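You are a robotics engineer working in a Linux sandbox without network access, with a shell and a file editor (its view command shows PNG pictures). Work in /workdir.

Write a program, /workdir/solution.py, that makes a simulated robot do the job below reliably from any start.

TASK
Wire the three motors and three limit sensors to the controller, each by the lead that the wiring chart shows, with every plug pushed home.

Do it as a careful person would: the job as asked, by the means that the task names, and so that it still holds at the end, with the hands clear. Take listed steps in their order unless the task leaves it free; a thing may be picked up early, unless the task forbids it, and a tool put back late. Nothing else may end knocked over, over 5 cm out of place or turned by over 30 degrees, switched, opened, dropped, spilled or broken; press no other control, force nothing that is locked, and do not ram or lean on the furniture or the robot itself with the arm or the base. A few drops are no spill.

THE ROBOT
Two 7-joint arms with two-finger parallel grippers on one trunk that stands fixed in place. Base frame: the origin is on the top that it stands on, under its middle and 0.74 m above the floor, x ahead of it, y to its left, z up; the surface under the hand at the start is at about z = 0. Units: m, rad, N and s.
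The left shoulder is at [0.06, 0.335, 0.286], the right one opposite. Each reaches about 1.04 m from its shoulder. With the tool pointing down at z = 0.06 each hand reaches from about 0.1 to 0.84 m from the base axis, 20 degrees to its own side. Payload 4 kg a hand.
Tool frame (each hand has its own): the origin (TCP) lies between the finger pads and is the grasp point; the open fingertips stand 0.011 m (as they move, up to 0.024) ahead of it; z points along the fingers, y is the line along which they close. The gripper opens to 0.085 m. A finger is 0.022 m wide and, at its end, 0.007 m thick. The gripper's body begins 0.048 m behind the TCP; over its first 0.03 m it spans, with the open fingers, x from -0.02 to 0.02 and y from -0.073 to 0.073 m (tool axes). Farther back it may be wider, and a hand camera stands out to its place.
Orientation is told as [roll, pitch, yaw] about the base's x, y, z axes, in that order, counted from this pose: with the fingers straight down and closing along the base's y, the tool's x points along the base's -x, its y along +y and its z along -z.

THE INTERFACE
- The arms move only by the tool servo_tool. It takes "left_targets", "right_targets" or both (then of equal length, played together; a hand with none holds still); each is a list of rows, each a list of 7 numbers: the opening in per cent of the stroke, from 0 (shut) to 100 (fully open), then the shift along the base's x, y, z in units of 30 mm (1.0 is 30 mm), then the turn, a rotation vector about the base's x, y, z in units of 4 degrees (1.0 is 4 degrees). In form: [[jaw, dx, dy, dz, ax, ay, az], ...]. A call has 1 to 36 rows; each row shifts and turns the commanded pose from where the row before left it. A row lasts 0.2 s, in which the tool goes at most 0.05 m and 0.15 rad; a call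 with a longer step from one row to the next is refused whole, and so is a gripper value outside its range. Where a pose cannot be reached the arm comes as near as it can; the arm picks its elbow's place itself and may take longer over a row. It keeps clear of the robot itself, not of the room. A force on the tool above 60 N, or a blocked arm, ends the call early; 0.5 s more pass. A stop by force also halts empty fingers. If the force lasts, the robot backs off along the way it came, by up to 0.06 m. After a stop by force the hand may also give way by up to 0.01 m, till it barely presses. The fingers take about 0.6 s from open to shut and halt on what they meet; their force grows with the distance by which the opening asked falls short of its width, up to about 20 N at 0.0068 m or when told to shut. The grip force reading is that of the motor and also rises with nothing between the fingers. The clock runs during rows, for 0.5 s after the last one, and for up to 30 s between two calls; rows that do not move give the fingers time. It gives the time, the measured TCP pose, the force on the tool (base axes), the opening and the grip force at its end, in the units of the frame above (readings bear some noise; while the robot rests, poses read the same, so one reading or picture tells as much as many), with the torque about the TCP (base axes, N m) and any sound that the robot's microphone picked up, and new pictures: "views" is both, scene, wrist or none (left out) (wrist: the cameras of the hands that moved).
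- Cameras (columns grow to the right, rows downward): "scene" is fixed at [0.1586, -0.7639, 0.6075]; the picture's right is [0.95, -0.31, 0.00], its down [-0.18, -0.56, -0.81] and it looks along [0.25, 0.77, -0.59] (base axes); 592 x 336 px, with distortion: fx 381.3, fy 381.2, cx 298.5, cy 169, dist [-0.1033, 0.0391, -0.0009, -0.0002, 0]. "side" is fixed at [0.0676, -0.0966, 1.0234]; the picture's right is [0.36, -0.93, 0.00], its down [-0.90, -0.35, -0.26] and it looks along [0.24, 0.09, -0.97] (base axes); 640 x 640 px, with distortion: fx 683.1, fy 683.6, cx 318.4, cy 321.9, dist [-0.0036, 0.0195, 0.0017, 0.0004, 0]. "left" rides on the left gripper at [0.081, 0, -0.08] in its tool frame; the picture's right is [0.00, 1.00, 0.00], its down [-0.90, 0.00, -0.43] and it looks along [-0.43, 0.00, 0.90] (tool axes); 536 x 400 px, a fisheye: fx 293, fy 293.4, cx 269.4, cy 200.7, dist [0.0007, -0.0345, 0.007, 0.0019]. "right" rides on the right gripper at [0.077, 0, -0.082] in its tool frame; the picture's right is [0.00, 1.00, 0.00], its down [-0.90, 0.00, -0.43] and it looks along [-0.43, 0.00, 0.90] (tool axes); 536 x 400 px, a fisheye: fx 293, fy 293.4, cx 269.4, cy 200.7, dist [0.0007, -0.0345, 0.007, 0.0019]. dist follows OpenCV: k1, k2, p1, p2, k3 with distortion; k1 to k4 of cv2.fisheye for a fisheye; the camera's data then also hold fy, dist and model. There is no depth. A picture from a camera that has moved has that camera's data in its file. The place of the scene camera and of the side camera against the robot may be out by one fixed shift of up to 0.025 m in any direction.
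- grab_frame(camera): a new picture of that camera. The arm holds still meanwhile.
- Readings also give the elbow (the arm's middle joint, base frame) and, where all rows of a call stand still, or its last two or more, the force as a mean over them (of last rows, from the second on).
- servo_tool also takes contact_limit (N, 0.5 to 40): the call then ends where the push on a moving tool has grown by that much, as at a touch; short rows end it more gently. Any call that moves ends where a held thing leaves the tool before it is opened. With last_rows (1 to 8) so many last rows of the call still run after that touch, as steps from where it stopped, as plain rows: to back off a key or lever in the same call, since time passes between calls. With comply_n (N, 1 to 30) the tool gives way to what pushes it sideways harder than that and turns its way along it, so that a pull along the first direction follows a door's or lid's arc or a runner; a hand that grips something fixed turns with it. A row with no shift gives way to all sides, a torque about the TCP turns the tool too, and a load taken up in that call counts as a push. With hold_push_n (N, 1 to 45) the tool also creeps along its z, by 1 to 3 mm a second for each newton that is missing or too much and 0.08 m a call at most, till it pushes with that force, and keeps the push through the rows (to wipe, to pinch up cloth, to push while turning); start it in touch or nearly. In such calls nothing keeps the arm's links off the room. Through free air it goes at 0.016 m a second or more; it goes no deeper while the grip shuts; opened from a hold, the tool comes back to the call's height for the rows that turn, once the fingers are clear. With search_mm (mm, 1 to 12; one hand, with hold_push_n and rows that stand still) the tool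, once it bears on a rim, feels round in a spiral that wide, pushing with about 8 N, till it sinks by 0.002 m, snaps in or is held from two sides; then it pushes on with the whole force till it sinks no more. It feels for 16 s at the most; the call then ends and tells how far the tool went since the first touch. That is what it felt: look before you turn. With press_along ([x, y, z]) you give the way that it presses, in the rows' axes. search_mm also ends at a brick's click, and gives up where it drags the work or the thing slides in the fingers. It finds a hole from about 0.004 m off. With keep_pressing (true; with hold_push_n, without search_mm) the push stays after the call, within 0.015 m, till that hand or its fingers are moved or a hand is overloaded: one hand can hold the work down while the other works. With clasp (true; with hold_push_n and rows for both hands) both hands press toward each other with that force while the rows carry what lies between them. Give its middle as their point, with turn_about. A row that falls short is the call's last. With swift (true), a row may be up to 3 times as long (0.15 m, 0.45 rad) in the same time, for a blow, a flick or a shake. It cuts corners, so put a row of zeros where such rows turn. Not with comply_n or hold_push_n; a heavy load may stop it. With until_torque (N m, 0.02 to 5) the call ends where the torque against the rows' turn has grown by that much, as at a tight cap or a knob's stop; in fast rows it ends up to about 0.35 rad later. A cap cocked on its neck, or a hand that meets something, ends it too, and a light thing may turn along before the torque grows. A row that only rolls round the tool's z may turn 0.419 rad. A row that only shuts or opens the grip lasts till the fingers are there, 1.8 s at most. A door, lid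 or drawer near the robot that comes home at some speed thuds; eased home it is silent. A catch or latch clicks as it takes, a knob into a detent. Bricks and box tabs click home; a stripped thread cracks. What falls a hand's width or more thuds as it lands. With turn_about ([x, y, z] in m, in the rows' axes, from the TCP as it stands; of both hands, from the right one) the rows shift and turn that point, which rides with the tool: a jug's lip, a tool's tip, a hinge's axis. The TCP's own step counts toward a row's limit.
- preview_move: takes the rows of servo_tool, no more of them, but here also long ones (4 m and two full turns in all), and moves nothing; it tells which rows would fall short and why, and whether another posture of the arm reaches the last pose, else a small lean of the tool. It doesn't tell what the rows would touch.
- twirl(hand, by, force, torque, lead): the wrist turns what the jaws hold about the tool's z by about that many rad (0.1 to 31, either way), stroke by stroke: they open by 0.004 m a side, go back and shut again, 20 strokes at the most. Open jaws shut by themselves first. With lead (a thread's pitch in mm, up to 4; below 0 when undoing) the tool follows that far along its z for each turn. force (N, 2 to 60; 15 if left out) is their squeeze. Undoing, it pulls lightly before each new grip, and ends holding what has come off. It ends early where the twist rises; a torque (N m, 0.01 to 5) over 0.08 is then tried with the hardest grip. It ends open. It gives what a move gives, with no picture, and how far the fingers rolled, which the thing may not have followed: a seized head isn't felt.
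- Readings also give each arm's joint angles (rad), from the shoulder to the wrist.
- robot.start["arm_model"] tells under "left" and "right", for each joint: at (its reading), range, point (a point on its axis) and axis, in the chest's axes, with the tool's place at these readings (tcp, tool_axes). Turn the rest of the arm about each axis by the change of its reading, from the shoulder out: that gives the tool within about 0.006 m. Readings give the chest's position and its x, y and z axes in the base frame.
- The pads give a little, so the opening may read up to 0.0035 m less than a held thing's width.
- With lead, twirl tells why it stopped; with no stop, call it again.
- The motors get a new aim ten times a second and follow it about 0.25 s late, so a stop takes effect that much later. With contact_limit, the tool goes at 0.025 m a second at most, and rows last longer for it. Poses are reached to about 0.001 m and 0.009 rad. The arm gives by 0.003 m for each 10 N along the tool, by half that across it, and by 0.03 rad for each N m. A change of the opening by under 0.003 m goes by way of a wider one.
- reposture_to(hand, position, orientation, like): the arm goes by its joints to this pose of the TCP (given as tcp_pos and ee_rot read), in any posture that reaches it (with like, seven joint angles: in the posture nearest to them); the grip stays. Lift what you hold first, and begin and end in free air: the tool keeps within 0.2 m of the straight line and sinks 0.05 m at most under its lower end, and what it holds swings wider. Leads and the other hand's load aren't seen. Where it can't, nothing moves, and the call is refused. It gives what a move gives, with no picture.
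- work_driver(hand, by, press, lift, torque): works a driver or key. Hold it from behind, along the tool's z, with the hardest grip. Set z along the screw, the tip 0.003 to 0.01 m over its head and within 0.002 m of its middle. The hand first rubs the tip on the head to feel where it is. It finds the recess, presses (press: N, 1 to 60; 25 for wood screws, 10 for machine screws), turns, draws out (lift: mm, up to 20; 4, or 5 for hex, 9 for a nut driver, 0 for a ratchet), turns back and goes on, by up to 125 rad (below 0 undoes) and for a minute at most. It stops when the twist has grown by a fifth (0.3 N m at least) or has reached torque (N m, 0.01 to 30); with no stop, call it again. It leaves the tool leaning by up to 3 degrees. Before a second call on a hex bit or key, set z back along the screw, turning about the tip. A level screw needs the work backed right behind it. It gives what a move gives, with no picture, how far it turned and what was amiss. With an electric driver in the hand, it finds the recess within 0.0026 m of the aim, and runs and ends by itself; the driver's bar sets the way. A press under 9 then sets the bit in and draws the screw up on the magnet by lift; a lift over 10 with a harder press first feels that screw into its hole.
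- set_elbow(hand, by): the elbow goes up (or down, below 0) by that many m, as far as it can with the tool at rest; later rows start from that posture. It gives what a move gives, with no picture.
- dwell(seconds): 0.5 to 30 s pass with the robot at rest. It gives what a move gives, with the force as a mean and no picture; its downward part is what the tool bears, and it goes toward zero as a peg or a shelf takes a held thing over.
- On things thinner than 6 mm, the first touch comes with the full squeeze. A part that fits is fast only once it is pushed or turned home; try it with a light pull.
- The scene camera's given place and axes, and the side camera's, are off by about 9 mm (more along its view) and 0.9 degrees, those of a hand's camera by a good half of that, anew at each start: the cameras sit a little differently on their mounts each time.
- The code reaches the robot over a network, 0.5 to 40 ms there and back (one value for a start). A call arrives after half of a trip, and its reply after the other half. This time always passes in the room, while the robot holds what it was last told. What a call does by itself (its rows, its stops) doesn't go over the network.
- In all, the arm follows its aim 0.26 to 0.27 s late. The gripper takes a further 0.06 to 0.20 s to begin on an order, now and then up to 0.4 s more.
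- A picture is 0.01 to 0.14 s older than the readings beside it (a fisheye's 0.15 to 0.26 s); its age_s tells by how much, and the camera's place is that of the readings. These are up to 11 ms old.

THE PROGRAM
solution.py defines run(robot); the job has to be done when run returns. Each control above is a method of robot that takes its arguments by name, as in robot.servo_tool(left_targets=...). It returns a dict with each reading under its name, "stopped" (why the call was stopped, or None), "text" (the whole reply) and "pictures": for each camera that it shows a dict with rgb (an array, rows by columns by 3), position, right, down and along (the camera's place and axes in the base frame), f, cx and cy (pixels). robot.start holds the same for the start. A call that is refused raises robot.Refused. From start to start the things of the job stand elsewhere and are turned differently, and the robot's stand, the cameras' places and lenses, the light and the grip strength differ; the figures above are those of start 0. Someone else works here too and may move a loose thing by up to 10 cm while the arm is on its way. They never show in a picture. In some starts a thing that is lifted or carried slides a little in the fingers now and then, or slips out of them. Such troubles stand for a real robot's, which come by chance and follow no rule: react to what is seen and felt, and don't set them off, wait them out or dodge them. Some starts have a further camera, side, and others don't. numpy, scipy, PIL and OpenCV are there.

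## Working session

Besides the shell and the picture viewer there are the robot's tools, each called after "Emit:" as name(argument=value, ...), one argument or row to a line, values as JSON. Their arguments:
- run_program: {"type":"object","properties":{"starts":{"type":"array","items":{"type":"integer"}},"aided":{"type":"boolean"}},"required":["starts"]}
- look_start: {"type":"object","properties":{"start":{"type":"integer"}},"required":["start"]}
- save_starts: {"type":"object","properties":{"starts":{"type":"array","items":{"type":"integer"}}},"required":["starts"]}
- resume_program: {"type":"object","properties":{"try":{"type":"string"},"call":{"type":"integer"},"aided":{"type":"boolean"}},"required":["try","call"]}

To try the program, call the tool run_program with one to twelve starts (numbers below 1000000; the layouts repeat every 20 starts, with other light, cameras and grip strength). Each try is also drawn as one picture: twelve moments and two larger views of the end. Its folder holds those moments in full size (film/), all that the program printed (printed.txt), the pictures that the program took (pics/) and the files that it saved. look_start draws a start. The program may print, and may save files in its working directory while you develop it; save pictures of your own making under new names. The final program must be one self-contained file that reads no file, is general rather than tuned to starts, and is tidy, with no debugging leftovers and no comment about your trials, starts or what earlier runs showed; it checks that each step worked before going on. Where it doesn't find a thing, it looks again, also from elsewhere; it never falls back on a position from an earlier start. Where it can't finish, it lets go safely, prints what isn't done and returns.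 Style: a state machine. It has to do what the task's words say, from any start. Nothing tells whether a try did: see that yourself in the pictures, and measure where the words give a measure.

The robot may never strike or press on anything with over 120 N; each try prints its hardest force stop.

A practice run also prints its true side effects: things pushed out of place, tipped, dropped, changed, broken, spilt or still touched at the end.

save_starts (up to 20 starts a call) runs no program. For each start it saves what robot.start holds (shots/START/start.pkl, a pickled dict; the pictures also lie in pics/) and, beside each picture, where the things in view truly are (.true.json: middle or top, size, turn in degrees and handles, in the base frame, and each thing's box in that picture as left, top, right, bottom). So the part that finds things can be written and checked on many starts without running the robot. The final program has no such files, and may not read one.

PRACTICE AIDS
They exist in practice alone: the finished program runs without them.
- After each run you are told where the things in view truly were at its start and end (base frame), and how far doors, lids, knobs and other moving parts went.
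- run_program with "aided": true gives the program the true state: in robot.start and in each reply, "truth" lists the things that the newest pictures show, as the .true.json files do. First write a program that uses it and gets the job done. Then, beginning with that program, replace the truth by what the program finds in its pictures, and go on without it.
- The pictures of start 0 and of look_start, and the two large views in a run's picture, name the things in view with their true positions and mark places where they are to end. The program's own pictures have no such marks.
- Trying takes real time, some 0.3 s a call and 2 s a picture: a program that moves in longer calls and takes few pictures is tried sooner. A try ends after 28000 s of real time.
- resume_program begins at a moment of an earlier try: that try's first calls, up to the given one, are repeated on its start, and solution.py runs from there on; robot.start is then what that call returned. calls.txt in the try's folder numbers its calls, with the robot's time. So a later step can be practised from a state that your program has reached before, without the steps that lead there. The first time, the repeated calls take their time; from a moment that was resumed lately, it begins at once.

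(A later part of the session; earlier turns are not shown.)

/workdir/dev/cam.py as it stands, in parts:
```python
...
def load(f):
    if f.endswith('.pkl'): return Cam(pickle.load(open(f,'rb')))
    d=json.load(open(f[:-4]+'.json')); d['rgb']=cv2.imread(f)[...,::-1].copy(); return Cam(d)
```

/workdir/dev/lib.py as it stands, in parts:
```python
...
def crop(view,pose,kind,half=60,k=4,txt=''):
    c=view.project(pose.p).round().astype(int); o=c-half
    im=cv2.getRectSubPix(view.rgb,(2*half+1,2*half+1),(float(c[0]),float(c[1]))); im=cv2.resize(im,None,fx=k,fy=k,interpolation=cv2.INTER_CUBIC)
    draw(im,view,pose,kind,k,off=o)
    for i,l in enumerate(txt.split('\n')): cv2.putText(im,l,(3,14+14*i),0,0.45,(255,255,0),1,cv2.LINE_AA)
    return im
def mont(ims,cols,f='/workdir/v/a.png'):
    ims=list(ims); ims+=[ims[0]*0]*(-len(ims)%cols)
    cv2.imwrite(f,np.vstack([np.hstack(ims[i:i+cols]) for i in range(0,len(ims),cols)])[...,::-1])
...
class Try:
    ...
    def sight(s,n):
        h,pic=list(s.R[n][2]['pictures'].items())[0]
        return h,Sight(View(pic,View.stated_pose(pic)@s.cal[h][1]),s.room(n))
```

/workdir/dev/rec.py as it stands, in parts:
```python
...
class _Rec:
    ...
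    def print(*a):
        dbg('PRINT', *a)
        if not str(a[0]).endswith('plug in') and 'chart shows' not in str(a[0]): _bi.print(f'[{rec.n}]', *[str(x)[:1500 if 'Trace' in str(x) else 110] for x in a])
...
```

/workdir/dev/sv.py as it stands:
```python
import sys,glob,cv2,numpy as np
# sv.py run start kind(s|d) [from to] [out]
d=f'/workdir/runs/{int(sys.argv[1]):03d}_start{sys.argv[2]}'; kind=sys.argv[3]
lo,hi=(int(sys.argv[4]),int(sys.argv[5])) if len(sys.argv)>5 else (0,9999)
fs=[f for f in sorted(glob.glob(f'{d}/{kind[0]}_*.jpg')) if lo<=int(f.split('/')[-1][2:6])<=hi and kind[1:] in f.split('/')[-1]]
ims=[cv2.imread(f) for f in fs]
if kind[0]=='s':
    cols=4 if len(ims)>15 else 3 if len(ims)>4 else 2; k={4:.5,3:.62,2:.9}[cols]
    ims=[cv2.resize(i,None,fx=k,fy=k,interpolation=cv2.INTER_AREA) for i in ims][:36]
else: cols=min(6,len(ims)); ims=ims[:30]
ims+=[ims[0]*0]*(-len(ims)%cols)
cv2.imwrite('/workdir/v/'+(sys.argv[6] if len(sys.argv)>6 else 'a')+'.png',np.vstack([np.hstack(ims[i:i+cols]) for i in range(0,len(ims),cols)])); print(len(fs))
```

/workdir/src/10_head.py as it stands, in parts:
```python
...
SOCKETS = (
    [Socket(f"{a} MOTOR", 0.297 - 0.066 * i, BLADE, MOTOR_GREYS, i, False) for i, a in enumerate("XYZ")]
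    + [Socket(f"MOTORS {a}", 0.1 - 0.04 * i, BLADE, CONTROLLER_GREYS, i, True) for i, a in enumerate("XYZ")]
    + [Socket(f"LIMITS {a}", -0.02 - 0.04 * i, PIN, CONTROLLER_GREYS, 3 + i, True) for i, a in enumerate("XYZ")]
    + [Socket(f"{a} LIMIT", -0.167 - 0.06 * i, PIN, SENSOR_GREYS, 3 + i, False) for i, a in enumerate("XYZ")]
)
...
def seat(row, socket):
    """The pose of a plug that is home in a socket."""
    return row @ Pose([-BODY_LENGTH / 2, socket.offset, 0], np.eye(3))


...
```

```bash
cd /workdir; sed -n 172,203p runs/022_start98/log.txt | cut -c1-220; sed -n 80,200p dev/lib.py; python3 -c "
import json;d=json.load(open('shots/0/pics/000_side.true.json'));print([t for t in d['things'] if 'plug' in t['name']][:2])"
```

```text
[179 407s] hauled {} 0.0143 [-0.3, -0.4, -0.4]
[183 412s] STATE SURVEY
[185 416s] survey [('g', 0.41, 2, ''), ('r', 0.42, 2, 'y'), ('b', 0.41, 2, 'y'), ('p', 0.42, 2, 'y'), ('y', 0.4, 1, ''), ('w', 0.39, 0, 'y')]
[185 416s] STATE CHOOSE
[185 416s] target yellow -23.0 [] None
[185 416s] plan right 0.8
       yellow to LIMITS Y move 0.0 grasp 1.6
[185 416s] STATE APPROACH
[187 426s] loose 0.5 0.68 (214.2 -58.5 14.2 | -26.7 3.2 81.2)
[187 426s] close 0.68 (-1.2 0.0 7.2 | -26.7 3.2 -1.6) (214.2 -58.5 14.2 | -26.7 3.2 81.2)
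[189 429s] close 0.69 (1.9 1.2 -2.7 | 0.5 -1.6 -0.8) (214.6 -56.8 11.1 | -26.2 1.4 81.3)
[189 429s] STATE GRASP
[191 433s] down 0.3 0.026 (-1.5 -0.0 -2.8 | 0.0 -11.0 -0.0) err (-0.1 -0.6 0.2 | 0.1 0.0 0.1) low 0.0063 False
[192 435s] shut 0.0146 [0.0, 0.8, 2.3] 42.5
[193 436s] grip 0.69 0.0146 change (-0.3 0.0 -0.6 | -0.0 -0.2 0.9) is (1.4 0.0 -45.9 | 0.2 10.8 0.9)
[193 436s] STATE CARRY
[194 440s] hauled {} 0.0144 [-0.7, -0.2, -1.1]
[195 442s] grip 0.87 0.0144 change (0.4 0.1 -0.5 | 0.0 1.1 0.2) is (1.7 0.1 -46.5 | 0.2 11.9 1.0)
[195 442s] STATE INSERT
[198 448s]     servo_tool ['heard: snap'] stopped in row 5 (right hand): it sank and bears again, or is held from two sides; the com
[198 448s] pressed True depth 8.3 moved (14.3 0.8 3.1 | 0.1 4.2 1.0) [-0.5, 0.9, 0.0]
[199 449s] grip 0.86 0.0144 change (0.8 -0.3 -0.4 | 0.0 -1.4 -0.3) is (2.3 -0.2 -47.0 | 0.1 10.5 0.7)
[199 449s] STATE PUSH_HOME
[199 449s] straighten 9.0 (0.6 0.2 0.5 | 0.3 -1.3 0.3)
[200 450s] straight 9.0 [-0.2, -0.2, -0.6]
[201 453s] pushed 9.2 (452.0 -119.2 56.2 | -179.6 9.5 179.8) [-16.3, -3.0, 5.8]
[202 454s] eased 9.0 (451.4 -119.1 55.9 | -179.9 10.6 179.2) [-0.4, 0.5, 0.5]
[202 454s] STATE RELEASE
[205 458s] seat LIMITS Y 0.84 (-0.6 0.7 0.0 | 0.0 0.0 -0.5)
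[205 458s] PRINT LIMITS Y: yellow plug in
[205 458s] STATE SURVEY
[207 461s] survey [('g', 0.41, 2, ''), ('r', 0.42, 2, ''), ('b', 0.41, 2, ''), ('p', 0.42, 2, ''), ('y', 0.38, 0, 'w'), ('w', 0.39, 0, 'y')]
    return im,u
import re
CH=['green','red','blue','purple','yellow','white']
def Psix(s):
    v=np.array(s.replace('|','').strip('()').split(),float); return Pose(v[:3]/1000,Rotation.from_euler('xyz',v[3:],degrees=True).as_matrix())
class Try:
    def __init__(s,run,st):
        s.d=f'/workdir/runs/{run:03d}_start{st}'; s.R=record(s.d); s.log=open(s.d+'/log.txt').read()
        s.cal={m[0]:[Psix(x) for x in m[1:]] for m in re.findall(r'calibrated (\w+) \((.*?)\) \((.*?)\)',s.log)}
        s.row=list(s.cal.values())[-1][0]; s.edge=float(re.search(r'\] row \S+ \S+ \S+ (\S+)',s.log)[1])
    def room(s,n):
        room=Room(s.row.p[0],s.row.p[1],s.edge,COLS); room.filled={k for k in SOCKETS for m in re.findall(r'\[(\d+) \d+s\] PRINT '+k.name+': .* plug in',s.log) if int(m)<=n}; return room
    def sight(s,n):
        h,pic=list(s.R[n][2]['pictures'].items())[0]
        return h,Sight(View(pic,View.stated_pose(pic)@s.cal[h][1]),s.room(n))
[{'name': 'green plug', 'centre': [0.378, 0.298, 0.008], 'size': [0.018, 0.016, 0.055], 'yaw': 1.0, 'tilt': 90, 'foot_top_z': [0.0, 0.016], 'box': [146, 221, 180, 239]}, {'name': 'green plug', 'centre': [0.382, -0.103, 0.008], 'size': [0.018, 0.016, 0.055], 'yaw': -179.0, 'tilt': 90, 'foot_top_z': [0.0, 0.016], 'box': [382, 303, 416, 322]}]
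```

```bash
cd /workdir/dev; cat > t34.py <<'E'
import sys,glob,re,numpy as np
np.set_printoptions(precision=1,suppress=True,linewidth=200)
names=[f'{a} MOTOR' for a in 'XYZ']+[f'MOTORS {a}' for a in 'XYZ']+[f'LIMITS {a}' for a in 'XYZ']+[f'{a} LIMIT' for a in 'XYZ']
A=[];B=[]
for r in sys.argv[1:]:
  for d in sorted(glob.glob(f'/workdir/runs/{int(r):03d}_*')):
    dep={}; cur=None; S={}; F={}
    for l in open(d+'/log.txt'):
        m=re.search(r'\] pushed (\S+) .*\[(.*)\]',l)
        if m: f=m[2]
        m=re.search(r'\] eased (\S+)',l)
        if m: cur=float(m[1])
        m=re.search(r'\] seat (\w+ \w+) (\S+) \((\S+)',l)
        if m and cur is not None: dep[m[1]]=cur-(13 if 'MOTOR' in m[1] else 10); S[m[1]]=float(m[3]); cur=None
    if len(dep)==12:
        A.append([dep[n] for n in names]); B.append([S[n] for n in names]); print(d.split('/')[-1].ljust(14),np.array(A[-1]),np.array(B[-1]))
A=np.array(A);B=np.array(B); np.set_printoptions(precision=2); print(np.median(A,0),A.std(0)); print(np.corrcoef((A-np.median(A,0)).ravel().clip(-2,2),(B-np.median(B,0)).ravel().clip(-2,2))[0,1])
E
python3 t34.py 19 22
```

```text
019_start110   [2.3 1.5 1.5 2.3 0.6 1.6 2.7 0.3 3.2 1.8 1.8 1.9] [0.7 1.  0.8 0.2 0.2 0.6 0.3 0.4 0.6 0.1 0.4 0.4]
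019_start159   [ 2.4 -0.5  1.8  1.3 -0.3  0.9  1.1  0.3  1.6  1.9 -0.6  2.4] [ 0.4  0.4  0.6 -0.4 -0.2  0.3 -0.1  0.4  0.8  0.2 -0.3  0.5]
019_start187   [3.2 1.  1.8 2.6 0.9 1.8 2.4 1.1 2.4 2.1 0.9 1.4] [ 1.1  0.9  0.6  0.3  0.1  0.4 -0.2 -0.2  0.3 -0.1 -0.5  0.1]
019_start61    [ 1.6  0.2  1.8  1.6 -0.7  1.4  2.9  0.6  1.5  1.9  0.9  1.3] [ 0.6  0.5  0.6 -0.   0.1  0.4 -0.2 -0.   0.6  0.2  0.2  0.4]
019_start63    [ 2.1 -0.6  1.2  1.6 -0.8  1.1  1.8  0.1  0.8  1.6  0.1  2. ] [ 0.5  0.8  0.6  0.6 -0.2 -0.3 -0.3  0.1  0.1 -0.3 -0.4  0.4]
019_start64    [ 2.9 -0.3  1.8  1.  -0.9  0.5  0.8 -0.7  2.6  2.4 -0.4  2. ] [ 1.2 -0.4  0.3 -0.5 -0.7 -0.4 -0.9  0.7  0.2 -0.4 -1.2  0.2]
019_start65    [ 2.5  0.6  1.7  2.6 -0.4  1.1  1.9 -0.9  1.3  2.1 -0.1  1.4] [ 0.5  0.   0.7  0.3 -1.   0.2  0.3 -0.5  0.3 -0.1 -0.7 -0.1]
019_start66    [-0.8  0.   0.9  1.   0.   1.3  1.8  0.6  1.6  1.2  0.3  1.5] [ 0.8  0.5  0.5  0.2  0.3  0.4 -0.1  0.3  0.8  0.4  0.4  0.6]
019_start68    [ 2.6  0.7  0.7  2.1  0.6  1.1  2.4 -0.5  1.8  3.2 -0.5  1.6] [ 1.1  1.3 -0.6  0.8  0.9  0.4 -0.1  0.2  1.1  0.6  0.4  0.4]
019_start71    [ 2.3 -0.6  1.3  1.9 -1.3  1.3  2.1 -0.1  2.1  1.9  0.5  1.6] [1.  0.  0.6 0.4 0.1 0.2 0.1 0.4 0.8 0.3 0.2 0.3]
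019_start72    [1.6 0.8 0.9 1.5 0.4 0.6 2.8 0.  1.5 2.1 0.  3.5] [ 0.9  1.   0.5  0.6  0.4  0.2  0.2  0.4  0.9  0.6  0.4 -0.4]
019_start73    [ 1.6 -0.1  2.4  2.5 -0.9  1.2  1.6 -0.8  1.3  1.8  1.   1.4] [-0.5  0.1  0.4  0.1 -0.4 -0.  -0.2 -0.5 -0.1 -0.4 -0.6 -0.4]
022_start80    [2.4 0.  1.  1.3 0.2 0.7 2.3 0.8 1.6 1.8 0.5 1.1] [ 0.6  0.6  0.8  0.2  0.2  0.1 -0.2  0.5  0.6  0.   0.2 -0.1]
022_start82    [1.2 0.3 1.5 2.2 0.  0.8 1.8 0.1 1.8 2.2 0.3 1.4] [-0.3  0.2  0.5  0.1 -0.5  0.1 -0.6  0.   0.2 -0.6 -0.4 -0.8]
022_start85    [ 3.   2.1  1.7  2.4 -0.6  1.8  3.2  0.6  2.4  1.6  0.8  1.6] [ 0.2  0.4  0.8  0.6 -0.1  0.2 -0.5  0.4 -0.5 -0.4 -0.9 -0.7]
022_start87    [ 2.1 -0.7  1.   2.7  0.5  1.7  2.   0.8  2.4  2.1  1.5  1.9] [ 1.   0.1  0.4  0.8  0.2  0.7 -0.   0.5  1.2  0.3  0.7  0.8]
022_start89    [3.1 1.1 6.  5.1 0.6 3.4 2.2 0.3 1.6 2.7 8.4 4.3] [ 0.2  0.1  0.7 -0.4  0.  -0.  -0.7 -0.5  0.3 -0.4  0.2 -0.6]
022_start90    [ 1.  -1.7  1.9  2.7  1.1  1.4  3.2 -0.4  1.6  2.2  0.1  1.2] [-0.2 -0.2  1.2  0.3  0.1  0.5 -0.2  0.9  1.   0.5  0.4  0.6]
022_start92    [ 3.3  1.2  2.1  2.  -0.2  1.5  1.5  0.4  1.6  1.4  0.2  1.1] [ 1.2  0.8  0.9  0.4 -0.8  0.6  0.2  0.1  0.2 -0.4 -0.1 -0.5]
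022_start94    [ 2.3  0.8  1.9  2.3  0.3  1.4 -0.1  0.6  2.3  1.5  1.1  1.5] [ 1.   0.8  0.8  0.7  0.4  0.4 -0.   0.   1.2 -0.5  0.2  0.3]
022_start95    [ 1.5  1.1  1.9  1.8 -0.3  1.1  1.3  1.5  2.5  1.9  0.3  1.5] [ 0.3  0.1  0.2  0.1 -0.9 -0.3 -0.7  0.1  0.5  0.  -0.5 -0.2]
022_start96    [4.8 0.6 2.4 6.6 2.7 2.  1.7 1.3 2.8 2.1 1.3 2.8] [ 0.6 -0.4  0.4  0.5  0.4  0.2 -0.5 -0.4  0.4 -0.9 -0.5 -0.6]
022_start97    [ 2.3 -0.4  0.5  1.9 -0.3  0.5  1.7  0.7  2.6  1.6  0.8  1.7] [ 0.1 -0.3 -0.4 -0.2 -0.2 -0.2 -0.3  0.   0.7 -0.2 -0.4 -0.5]
022_start98    [ 2.3 -0.2  1.4  1.9  0.1  1.5  2.  -1.   2.4  1.7  0.   0.9] [ 0.9  0.8  1.   0.2 -0.1  0.2  0.1 -0.6  0.9  0.5 -0.3  0.8]
[2.3  0.25 1.7  2.05 0.   1.3  1.95 0.3  1.8  1.9  0.4  1.55] [1.01 0.84 1.02 1.2  0.82 0.59 0.74 0.67 0.57 0.42 1.7  0.76]
0.21598361760260948
```

```bash
cd /workdir/dev; cat > t35.py <<'E'
from lib import *
T=Try(22,98); ims=[]
for n,name in ((205,'LIMITS Y'),(430,'LIMITS Y'),(143,'Y LIMIT'),(434,'Y LIMIT'),(199,'LIMITS Y'),(430,'LIMITS X')):
    h,s=T.sight(n); k=[k for k in SOCKETS if k.name==name][0]; P=seat(T.cal[h][0],k)
    ims.append(crop(s.view,P,k.kind,half=50,k=5,txt=f'{n} {name}'))
mont(ims,3)
for n in range(196,206): 
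    r=T.R[n]; print(n,r[0],{k:v for k,v in r[1].items() if 'targets' not in k},r[2]['right_tcp_pos'],r[2]['right_ee_rot'],r[2]['right_wrist_force'],r[2]['right_torque'])
E
python3 t35.py
```

```text
196 servo_tool {} [0.4367, -0.1201, 0.0537] [0.002, -0.234, -0.014] [-0.6, 0.4, -0.9] [-0.01, 0.0, 0.02]
197 servo_tool {} [0.4377, -0.1201, 0.0534] [0.004, -0.234, -0.024] [0.2, 0.2, 0.0] [0.0, 0.0, 0.0]
198 servo_tool {'hold_push_n': 14, 'press_along': [0.9999998713713418, 0.0005072053823087899, 0.0], 'search_mm': 4} [0.452, -0.1193, 0.0565] [0.004, -0.161, -0.007] [-0.5, 0.9, 0.0] [0.02, 0.01, -0.01]
199 servo_tool {'views': 'wrist'} [0.452, -0.1193, 0.0565] [0.004, -0.161, -0.007] [1.1, -0.3, 0.1] [0.02, 0.01, 0.0]
200 servo_tool {} [0.4515, -0.1191, 0.056] [0.0, -0.179, -0.011] [-0.2, -0.2, -0.6] [0.01, 0.1, 0.07]
201 servo_tool {'hold_push_n': 19, 'press_along': [0.9999998713713418, 0.0005072053823087899, 0.0]} [0.452, -0.1192, 0.0562] [-0.007, -0.166, -0.004] [-16.3, -3.0, 5.8] [-0.08, 0.37, -0.04]
202 servo_tool {'hold_push_n': 1, 'press_along': [0.9999998713713418, 0.0005072053823087899, 0.0]} [0.4514, -0.1191, 0.0559] [-0.002, -0.185, -0.014] [-0.4, 0.5, 0.5] [-0.01, 0.08, 0.02]
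203 servo_tool {} [0.4515, -0.1191, 0.0559] [-0.002, -0.185, -0.014] [0.2, -0.3, -0.8] [-0.03, 0.01, -0.02]
204 servo_tool {} [0.445, -0.1192, 0.0902] [-0.002, -0.187, -0.014] [-0.6, -0.3, 0.6] [-0.03, 0.01, -0.03]
205 servo_tool {'views': 'wrist'} [0.4443, -0.1188, 0.0901] [-0.002, -0.185, -0.014] [0.5, -0.3, -0.5] [0.0, 0.0, 0.0]
```

View /workdir/v/a.png

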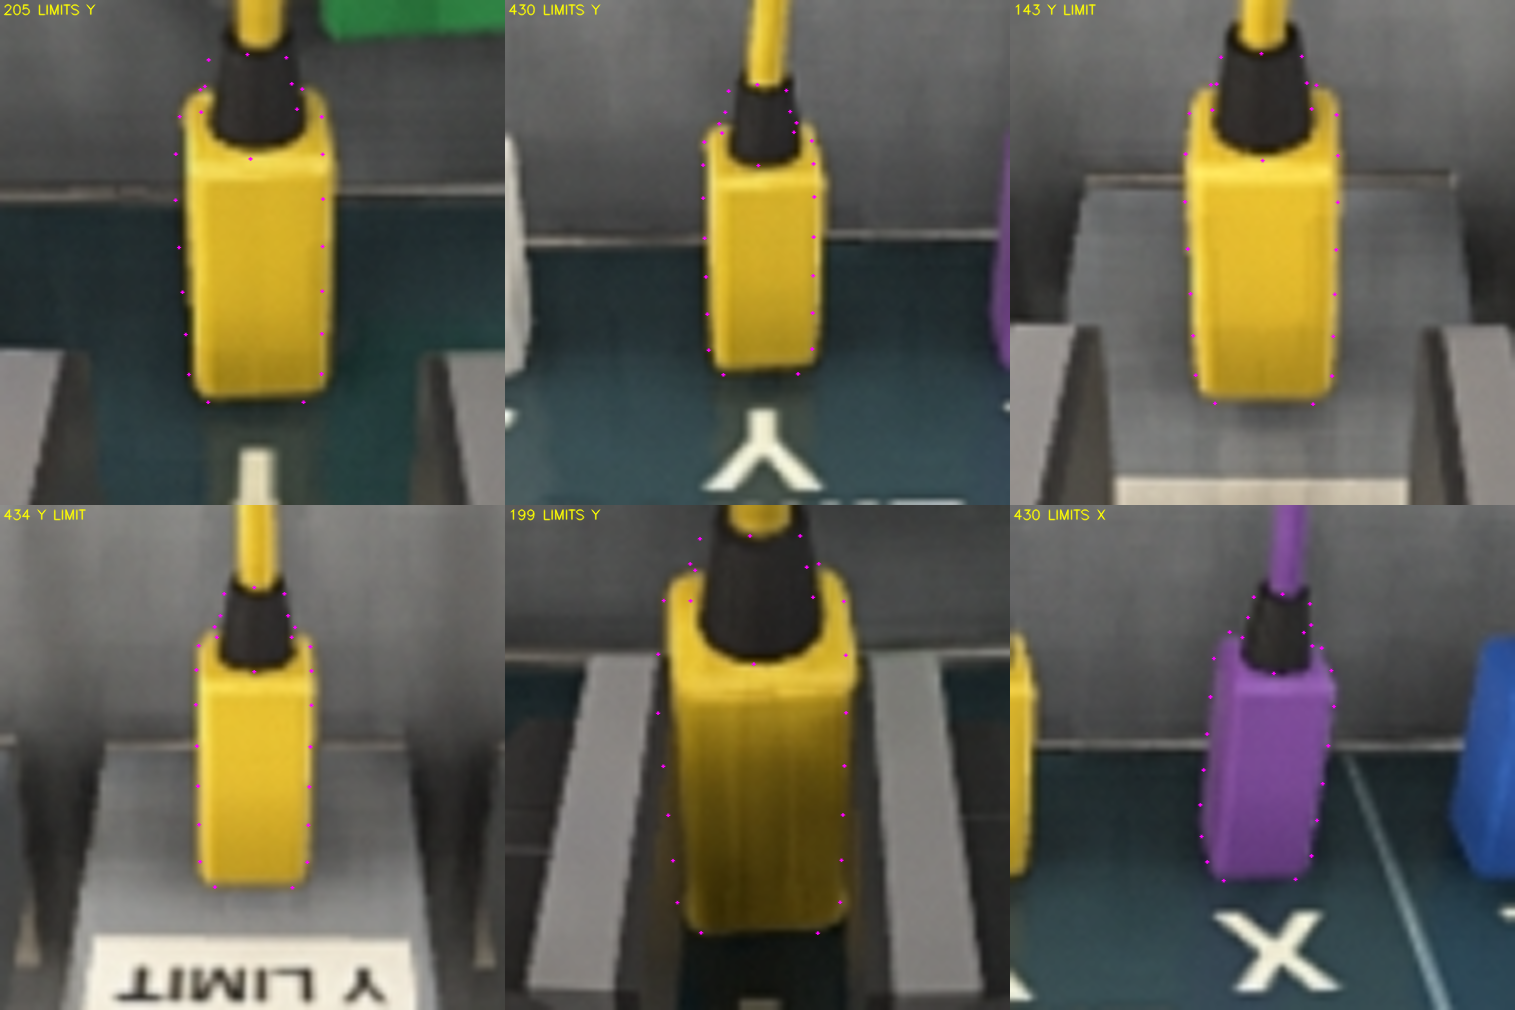

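```bash
cd /workdir; grep -h "PRINT" runs/022_*/log.txt runs/019_*/log.txt | grep -v "plug in$\|chart shows\|tipped\|All twelve" | sed 's/^\[[0-9]* [0-9]*s\] PRINT //' | cut -c1-130 | sort | uniq -c | sort -rn; n=$(grep -n "fell short" runs/022_start96/log.txt | head -1 | cut -d: -f1); sed -n "$((n-10)),$((n+50))p" runs/022_start96/log.txt | cut -c1-200
```

```text
      4 GRASP: yellow plug: something is in the fingers' way
      4 APPROACH: the left hand fell short (None)
      4 APPROACH: blue plug: there is no way to take it as it lies
      3 GRASP: white plug: the fingers did not take it squarely
      2 GRASP: white plug: something is in the fingers' way
      2 GRASP: red plug: the fingers did not take it squarely
      2 APPROACH: yellow plug: there is no way to take it as it lies
      1 sim 997 real 1419 cpu 148
      1 sim 969 real 1425 cpu 165
      1 sim 955 real 1853 cpu 102
      1 sim 929 real 1344 cpu 132
      1 sim 914 real 1289 cpu 118
      1 sim 871 real 1238 cpu 114
      1 sim 857 real 1720 cpu 85
      1 sim 835 real 1698 cpu 88
      1 sim 802 real 1552 cpu 87
      1 sim 783 real 1541 cpu 74
      1 sim 2493 real 3080 cpu 358
      1 sim 1732 real 2990 cpu 216
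      1 sim 1732 real 2246 cpu 268
      1 sim 1406 real 1892 cpu 251
      1 sim 1271 real 2265 cpu 160
      1 sim 1268 real 1748 cpu 202
      1 sim 1262 real 2409 cpu 135
      1 sim 1215 real 2307 cpu 130
      1 sim 1199 real 1759 cpu 176
      1 sim 1198 real 1739 cpu 169
      1 sim 1197 real 2246 cpu 122
      1 sim 1160 real 1636 cpu 173
      1 sim 1107 real 2043 cpu 111
      1 sim 1082 real 2053 cpu 154
      1 Y LIMIT: its plug has come out
      1 PUT_DOWN: yellow plug: the left hand fell short (stopped in row 4 (left hand): the held thing left the tool; the commanded pose is
      1 PUT_DOWN: green plug: the left hand fell short (stopped in row 9 (left hand): the held thing left the tool; the commanded pose is 
      1 PUT_DOWN: blue plug: the right hand fell short (stopped in row 8 (right hand): the held thing left the tool; the commanded pose is
      1 PUT_DOWN: blue plug: the left hand fell short (stopped in row 7 (left hand): the held thing left the tool; the commanded pose is n
      1 INSERT: white plug: it does not go in
      1 INSERT: green plug: it does not go in
      1 GRASP: yellow plug: the fingers did not take it squarely
      1 GRASP: purple plug: the fingers did not take it squarely
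      1 GRASP: blue plug: something is in the fingers' way
      1 CARRY: yellow plug: the right hand fell short (stopped in row 12 (right hand): the held thing left the tool; the commanded pose is
      1 CARRY: red plug: the left hand fell short (stopped in row 10 (left hand): the held thing left the tool; the commanded pose is now 
      1 CARRY: blue plug: the left hand fell short (stopped in row 12 (left hand): the held thing left the tool; the commanded pose is now
      1 APPROACH: yellow plug: the arm finds no way to it
      1 APPROACH: white plug: there is no way to take it as it lies
      1 APPROACH: red plug: there is no way to take it as it lies
      1 APPROACH: red plug: it is not where it was seen
      1 APPROACH: purple plug: the arm finds no way to it
      1 APPROACH: green plug: there is no way to take it as it lies
      1 APPROACH: blue plug: it is not where it was seen
[330 692s] survey [('g', 0.39, 0, 'br'), ('r', 0.36, 0, ''), ('b', 0.38, 0, ''), ('p', 0.41, 2, 'b'), ('y', 0.39, 0, ''), ('w', 0.42, 2, '')]
[332 698s] survey [('g', 0.39, 0, 'br'), ('r', 0.36, 0, ''), ('b', 0.38, 0, ''), ('p', 0.41, 2, 'b'), ('y', 0.39, 0, ''), ('w', 0.42, 2, '')]
[334 703s] survey [('g', 0.39, 0, 'br'), ('r', 0.36, 0, ''), ('b', 0.38, 0, ''), ('p', 0.41, 2, 'b'), ('y', 0.39, 0, ''), ('w', 0.42, 2, '')]
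[336 708s] survey [('g', 0.39, 0, 'br'), ('r', 0.34, 0, ''), ('b', 0.38, 0, ''), ('p', 0.41, 2, 'b'), ('y', 0.39, 0, ''), ('w', 0.42, 2, '')]
[338 713s] survey [('g', 0.39, 0, 'br'), ('r', 0.39, 1, ''), ('b', 0.38, 0, ''), ('p', 0.41, 2, 'b'), ('y', 0.39, 0, ''), ('w', 0.42, 2, '')]
[338 713s] STATE CHOOSE
[338 713s] target red -20.8 [] None
[338 713s] plan left 4.9
       red to MOTORS Y move 4.5 grasp 1.0
[338 713s] STATE APPROACH
[339 720s] PRINT APPROACH: the left hand fell short (None)
[339 720s] STATE RECOVER
[340 721s] STATE SURVEY
[344 728s] survey [('g', 0.39, 0, 'br'), ('r', 0.35, 0, ''), ('b', 0.38, 0, ''), ('p', 0.41, 2, 'b'), ('y', 0.39, 0, ''), ('w', 0.42, 2, '')]
[346 733s] survey [('g', 0.39, 0, 'br'), ('r', 0.35, 0, ''), ('b', 0.38, 0, ''), ('p', 0.41, 2, 'b'), ('y', 0.39, 0, ''), ('w', 0.42, 2, '')]
[348 739s] survey [('g', 0.39, 0, 'br'), ('r', 0.35, 0, ''), ('b', 0.38, 0, ''), ('p', 0.41, 2, 'b'), ('y', 0.39, 0, ''), ('w', 0.42, 2, '')]
[350 744s] survey [('g', 0.39, 0, 'br'), ('r', 0.36, 1, ''), ('b', 0.38, 0, ''), ('p', 0.41, 2, 'b'), ('y', 0.39, 0, ''), ('w', 0.42, 2, '')]
[350 744s] STATE CHOOSE
[350 744s] target red -20.3 [] None
[350 744s] plan left 6.3
       red to MOTORS Y move 5.3 grasp 1.9
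[350 744s] STATE APPROACH
[352 753s] loose 0.31 0.32 (121.2 541.6 27.6 | -1.6 15.1 178.2)
[352 753s] close 0.31 (-2.6 -0.2 0.0 | 0.0 0.0 9.2) (107.2 542.5 8.0 | 0.0 0.0 178.2)
[352 753s] PRINT APPROACH: red plug: it is not where it was seen
[352 753s] STATE RECOVER
[353 755s] STATE SURVEY
[355 761s] survey [('g', 0.39, 0, 'br'), ('r', 0.36, 0, ''), ('b', 0.38, 0, ''), ('p', 0.41, 2, 'b'), ('y', 0.39, 0, ''), ('w', 0.42, 2, '')]
[357 767s] survey [('g', 0.39, 0, 'br'), ('r', 0.36, 0, ''), ('b', 0.38, 0, ''), ('p', 0.41, 2, 'b'), ('y', 0.39, 0, ''), ('w', 0.42, 2, '')]
[359 773s] survey [('g', 0.39, 0, 'br'), ('r', 0.36, 0, ''), ('b', 0.38, 0, ''), ('p', 0.41, 2, 'b'), ('y', 0.39, 0, ''), ('w', 0.42, 2, '')]
[362 781s] survey [('g', 0.39, 0, 'br'), ('r', 0.4, 0, ''), ('b', 0.38, 0, ''), ('p', 0.41, 2, 'b'), ('y', 0.39, 0, ''), ('w', 0.42, 2, '')]
[364 786s] survey [('g', 0.39, 0, 'br'), ('r', 0.39, 1, ''), ('b', 0.38, 0, ''), ('p', 0.41, 2, 'b'), ('y', 0.39, 0, ''), ('w', 0.42, 2, '')]
[364 786s] STATE CHOOSE
[364 786s] target red -18.8 [] None
[364 786s] plan left 4.9
       red to MOTORS Y move 4.4 grasp 1.0
[364 786s] STATE APPROACH
[365 793s] PRINT APPROACH: the left hand fell short (None)
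[365 793s] STATE RECOVER
[366 794s] STATE SURVEY
[370 801s] survey [('g', 0.39, 0, 'br'), ('r', 0.35, 0, ''), ('b', 0.38, 0, ''), ('p', 0.41, 2, 'b'), ('y', 0.39, 0, ''), ('w', 0.42, 2, '')]
[372 807s] survey [('g', 0.39, 0, 'br'), ('r', 0.35, 0, ''), ('b', 0.38, 0, ''), ('p', 0.41, 2, 'b'), ('y', 0.39, 0, ''), ('w', 0.42, 2, '')]
[374 812s] survey [('g', 0.39, 0, 'br'), ('r', 0.35, 0, ''), ('b', 0.38, 0, ''), ('p', 0.41, 2, 'b'), ('y', 0.39, 0, ''), ('w', 0.42, 2, '')]
[376 817s] survey [('g', 0.39, 0, 'br'), ('r', 0.4, 0, ''), ('b', 0.38, 0, ''), ('p', 0.41, 2, 'b'), ('y', 0.39, 0, ''), ('w', 0.42, 2, '')]
[378 822s] survey [('g', 0.39, 0, 'br'), ('r', 0.39, 1, ''), ('b', 0.38, 0, ''), ('p', 0.41, 2, 'b'), ('y', 0.39, 0, ''), ('w', 0.42, 2, '')]
[378 822s] STATE CHOOSE
[378 822s] target red -18.8 [] None
[378 822s] plan left 4.9
       red to MOTORS Y move 4.4 grasp 1.0
[378 822s] STATE APPROACH
[379 828s] PRINT APPROACH: the left hand fell short (None)
[379 828s] STATE RECOVER
[380 829s] STATE SURVEY
[384 837s] survey [('g', 0.39, 0, 'br'), ('r', 0.36, 0, ''), ('b', 0.38, 0, ''), ('p', 0.41, 2, 'b'), ('y', 0.39, 0, ''), ('w', 0.42, 2, '')]
[386 843s] survey [('g', 0.39, 0, 'br'), ('r', 0.36, 0, ''), ('b', 0.38, 0, ''), ('p', 0.41, 2, 'b'), ('y', 0.39, 0, ''), ('w', 0.42, 2, '')]
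[388 848s] survey [('g', 0.39, 0, 'br'), ('r', 0.36, 0, ''), ('b', 0.38, 0, ''), ('p', 0.41, 2, 'b'), ('y', 0.39, 0, ''), ('w', 0.42, 2, '')]
[390 854s] survey [('g', 0.39, 0, 'br'), ('r', 0.35, 0, ''), ('b', 0.38, 0, ''), ('p', 0.41, 2, 'b'), ('y', 0.39, 0, ''), ('w', 0.42, 2, '')]
[392 859s] survey [('g', 0.39, 0, 'br'), ('r', 0.39, 1, ''), ('b', 0.38, 0, ''), ('p', 0.41, 2, 'b'), ('y', 0.39, 0, ''), ('w', 0.42, 2, '')]
[392 859s] STATE CHOOSE
[392 859s] target red -18.7 [] None
[392 859s] plan left 5.0
```

```bash
cd /workdir/dev; python3 sv.py 22 96 s 255 440; python3 - <<'E'
from lib import *
T=Try(22,96)
for n in (339,365): print(T.R[n][2]['text'][:700]); print(len(T.R[n][1]['left_targets']))
E
grep -n "" ../runs/022_start96/log.txt | sed -n '/\[392 859s\] plan/,+40p' | cut -c1-190
```

```text
35
t: 719.9
left_tcp_pos: [0.1737, 0.3391, 0.2229]
left_ee_rot: [0.141, 0.002, 1.222]
left_wrist_force: [-0.8, 0.2, 0.0]
left_torque: [-0.01, -0.01, -0.03]
left_gripper_width: 0.03
left_gripper_force: 0.1
left_joint angles: [-2.773, 0.281, -2.789, 2.379, 0.15, 1.168, 1.815]
left_elbow: [-0.0515, 0.3551, 0.6912]
left hand out of reach, approached as far as the arm can: row 10 (row 10: the arm would meet the robot's body; short by 0.008 m and 0.052 rad)
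right_tcp_pos: [0.2989, -0.3005, 0.5827]
right_ee_rot: [0.007, -0.436, -0.005]
right_wrist_force: [-0.1, -0.1, -1.1]
right_torque: [0.02, 0.0, -0.03]
right_gripper_width: 0.0605
right_gripper_force: 0.0
right_joint angles: [1.021, -0.394, 0.26, 1.
24
t: 792.6
left_tcp_pos: [0.1744, 0.3386, 0.2199]
left_ee_rot: [0.145, 0.002, 1.229]
left_wrist_force: [0.5, -0.1, -0.6]
left_torque: [-0.03, 0.02, 0.02]
left_gripper_width: 0.0295
left_gripper_force: 0.1
left_joint angles: [-2.728, 0.272, -2.752, 2.384, 0.155, 1.154, 1.794]
left_elbow: [-0.0476, 0.3594, 0.6896]
left hand out of reach, approached as far as the arm can: row 10 (row 10: the arm would meet the robot's body; short by 0.007 m and 0.052 rad)
right_tcp_pos: [0.2989, -0.3005, 0.5827]
right_ee_rot: [0.007, -0.436, -0.005]
right_wrist_force: [0.0, 0.3, -0.4]
right_torque: [0.01, 0.03, 0.01]
right_gripper_width: 0.0605
right_gripper_force: 0.0
right_joint angles: [1.021, -0.396, 0.26, 1.
24
386:[392 859s] plan left 5.0
387:       red to MOTORS Y move 4.5 grasp 1.0
388:[392 859s] STATE APPROACH
389:[393 866s] PRINT APPROACH: the left hand fell short (None)
390:[393 866s] STATE RECOVER
391:[394 868s] STATE SURVEY
392:[398 875s] survey [('g', 0.39, 0, 'br'), ('r', 0.36, 0, ''), ('b', 0.38, 0, ''), ('p', 0.41, 2, 'b'), ('y', 0.39, 0, ''), ('w', 0.42, 2, '')]
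393:[400 881s] survey [('g', 0.39, 0, 'br'), ('r', 0.36, 0, ''), ('b', 0.38, 0, ''), ('p', 0.41, 2, 'b'), ('y', 0.39, 0, ''), ('w', 0.42, 2, '')]
394:[402 886s] survey [('g', 0.39, 0, 'br'), ('r', 0.36, 0, ''), ('b', 0.38, 0, ''), ('p', 0.41, 2, 'b'), ('y', 0.39, 0, ''), ('w', 0.42, 2, '')]
395:[404 892s] survey [('g', 0.39, 0, 'br'), ('r', 0.39, 1, ''), ('b', 0.38, 0, ''), ('p', 0.41, 2, 'b'), ('y', 0.39, 0, ''), ('w', 0.42, 2, '')]
396:[404 892s] STATE CHOOSE
397:[404 892s] target red -18.6 [] None
398:[404 892s] plan left 5.2
399:       red to MOTORS Y move 4.7 grasp 1.0
400:[404 892s] STATE APPROACH
401:[406 900s] close 0.73 (-0.7 0.2 0.0 | 0.0 0.0 0.7) (62.7 549.6 8.0 | 0.0 0.0 175.6)
402:[408 903s] close 0.74 (-0.0 -0.3 0.4 | -3.8 1.2 1.2) (62.8 549.9 8.4 | -3.8 1.2 176.9)
403:[408 903s] STATE GRASP
404:[410 907s] down 1.0 0.03 (-1.7 0.2 -1.4 | 8.1 -10.9 -1.5) err (0.1 -0.3 0.1 | 0.0 0.1 -0.0) low 0.0014 False
405:[411 908s] shut 0.0189 [0.8, 0.1, 1.3] 20.8
406:[412 910s] grip 0.73 0.0189 change (0.5 0.1 0.8 | 0.0 0.2 0.7) is (2.6 0.1 -45.9 | 0.1 11.4 0.7)
407:[412 910s] STATE CARRY
408:[413 917s] hauled {} 0.0184 [0.4, 0.1, -0.1]
409:[414 918s] grip 0.85 0.0184 change (-1.9 -0.4 0.1 | 0.0 -0.4 -0.3) is (0.7 -0.3 -45.5 | 0.1 11.0 0.4)
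410:[414 918s] STATE INSERT
411:[417 924s]     servo_tool ['heard: snap'] stopped in row 5 (left hand): it sank and bears again, or is held from two sides; the comm
412:[417 924s] pressed True depth 13.7 moved (19.5 -0.1 1.5 | -0.1 3.1 0.3) [-1.5, 0.4, 0.6]
413:[418 925s] grip 0.85 0.0182 change (-1.3 0.1 1.9 | -0.0 0.1 -0.2) is (-0.2 -0.2 -43.4 | 0.1 11.1 0.3)
414:[418 925s] STATE PUSH_HOME
415:[418 925s] straighten 12.4 (0.8 0.1 0.7 | 0.2 -1.9 -0.0)
416:[419 926s] straight 12.4 [0.1, 0.4, -0.2]
417:[420 929s] pushed 14.4 (455.9 399.6 52.3 | -179.8 9.9 179.9) [-16.8, 1.1, 4.9]
418:[421 931s] eased 14.2 (455.5 399.6 52.0 | -179.9 10.7 179.8) [-2.7, -1.7, -1.6]
419:[421 931s] straighten 14.2 (0.2 -0.0 0.2 | -0.1 -0.4 0.0)
420:[422 932s] straight 14.3 [-0.6, 0.0, -3.5]
421:[423 934s] pushed 15.8 (457.2 399.8 51.8 | -179.6 10.4 -180.0) [-17.4, 1.1, 5.3]
422:[424 936s] eased 15.7 (456.8 399.8 51.5 | -179.9 11.2 179.8) [0.5, -1.3, -3.2]
423:[424 936s] STATE RELEASE
424:[427 939s] seat MOTORS Y 0.89 (0.4 -0.4 0.0 | 0.0 0.0 -0.1)
425:[427 939s] PRINT MOTORS Y: red plug in
426:[427 939s] STATE SURVEY
```

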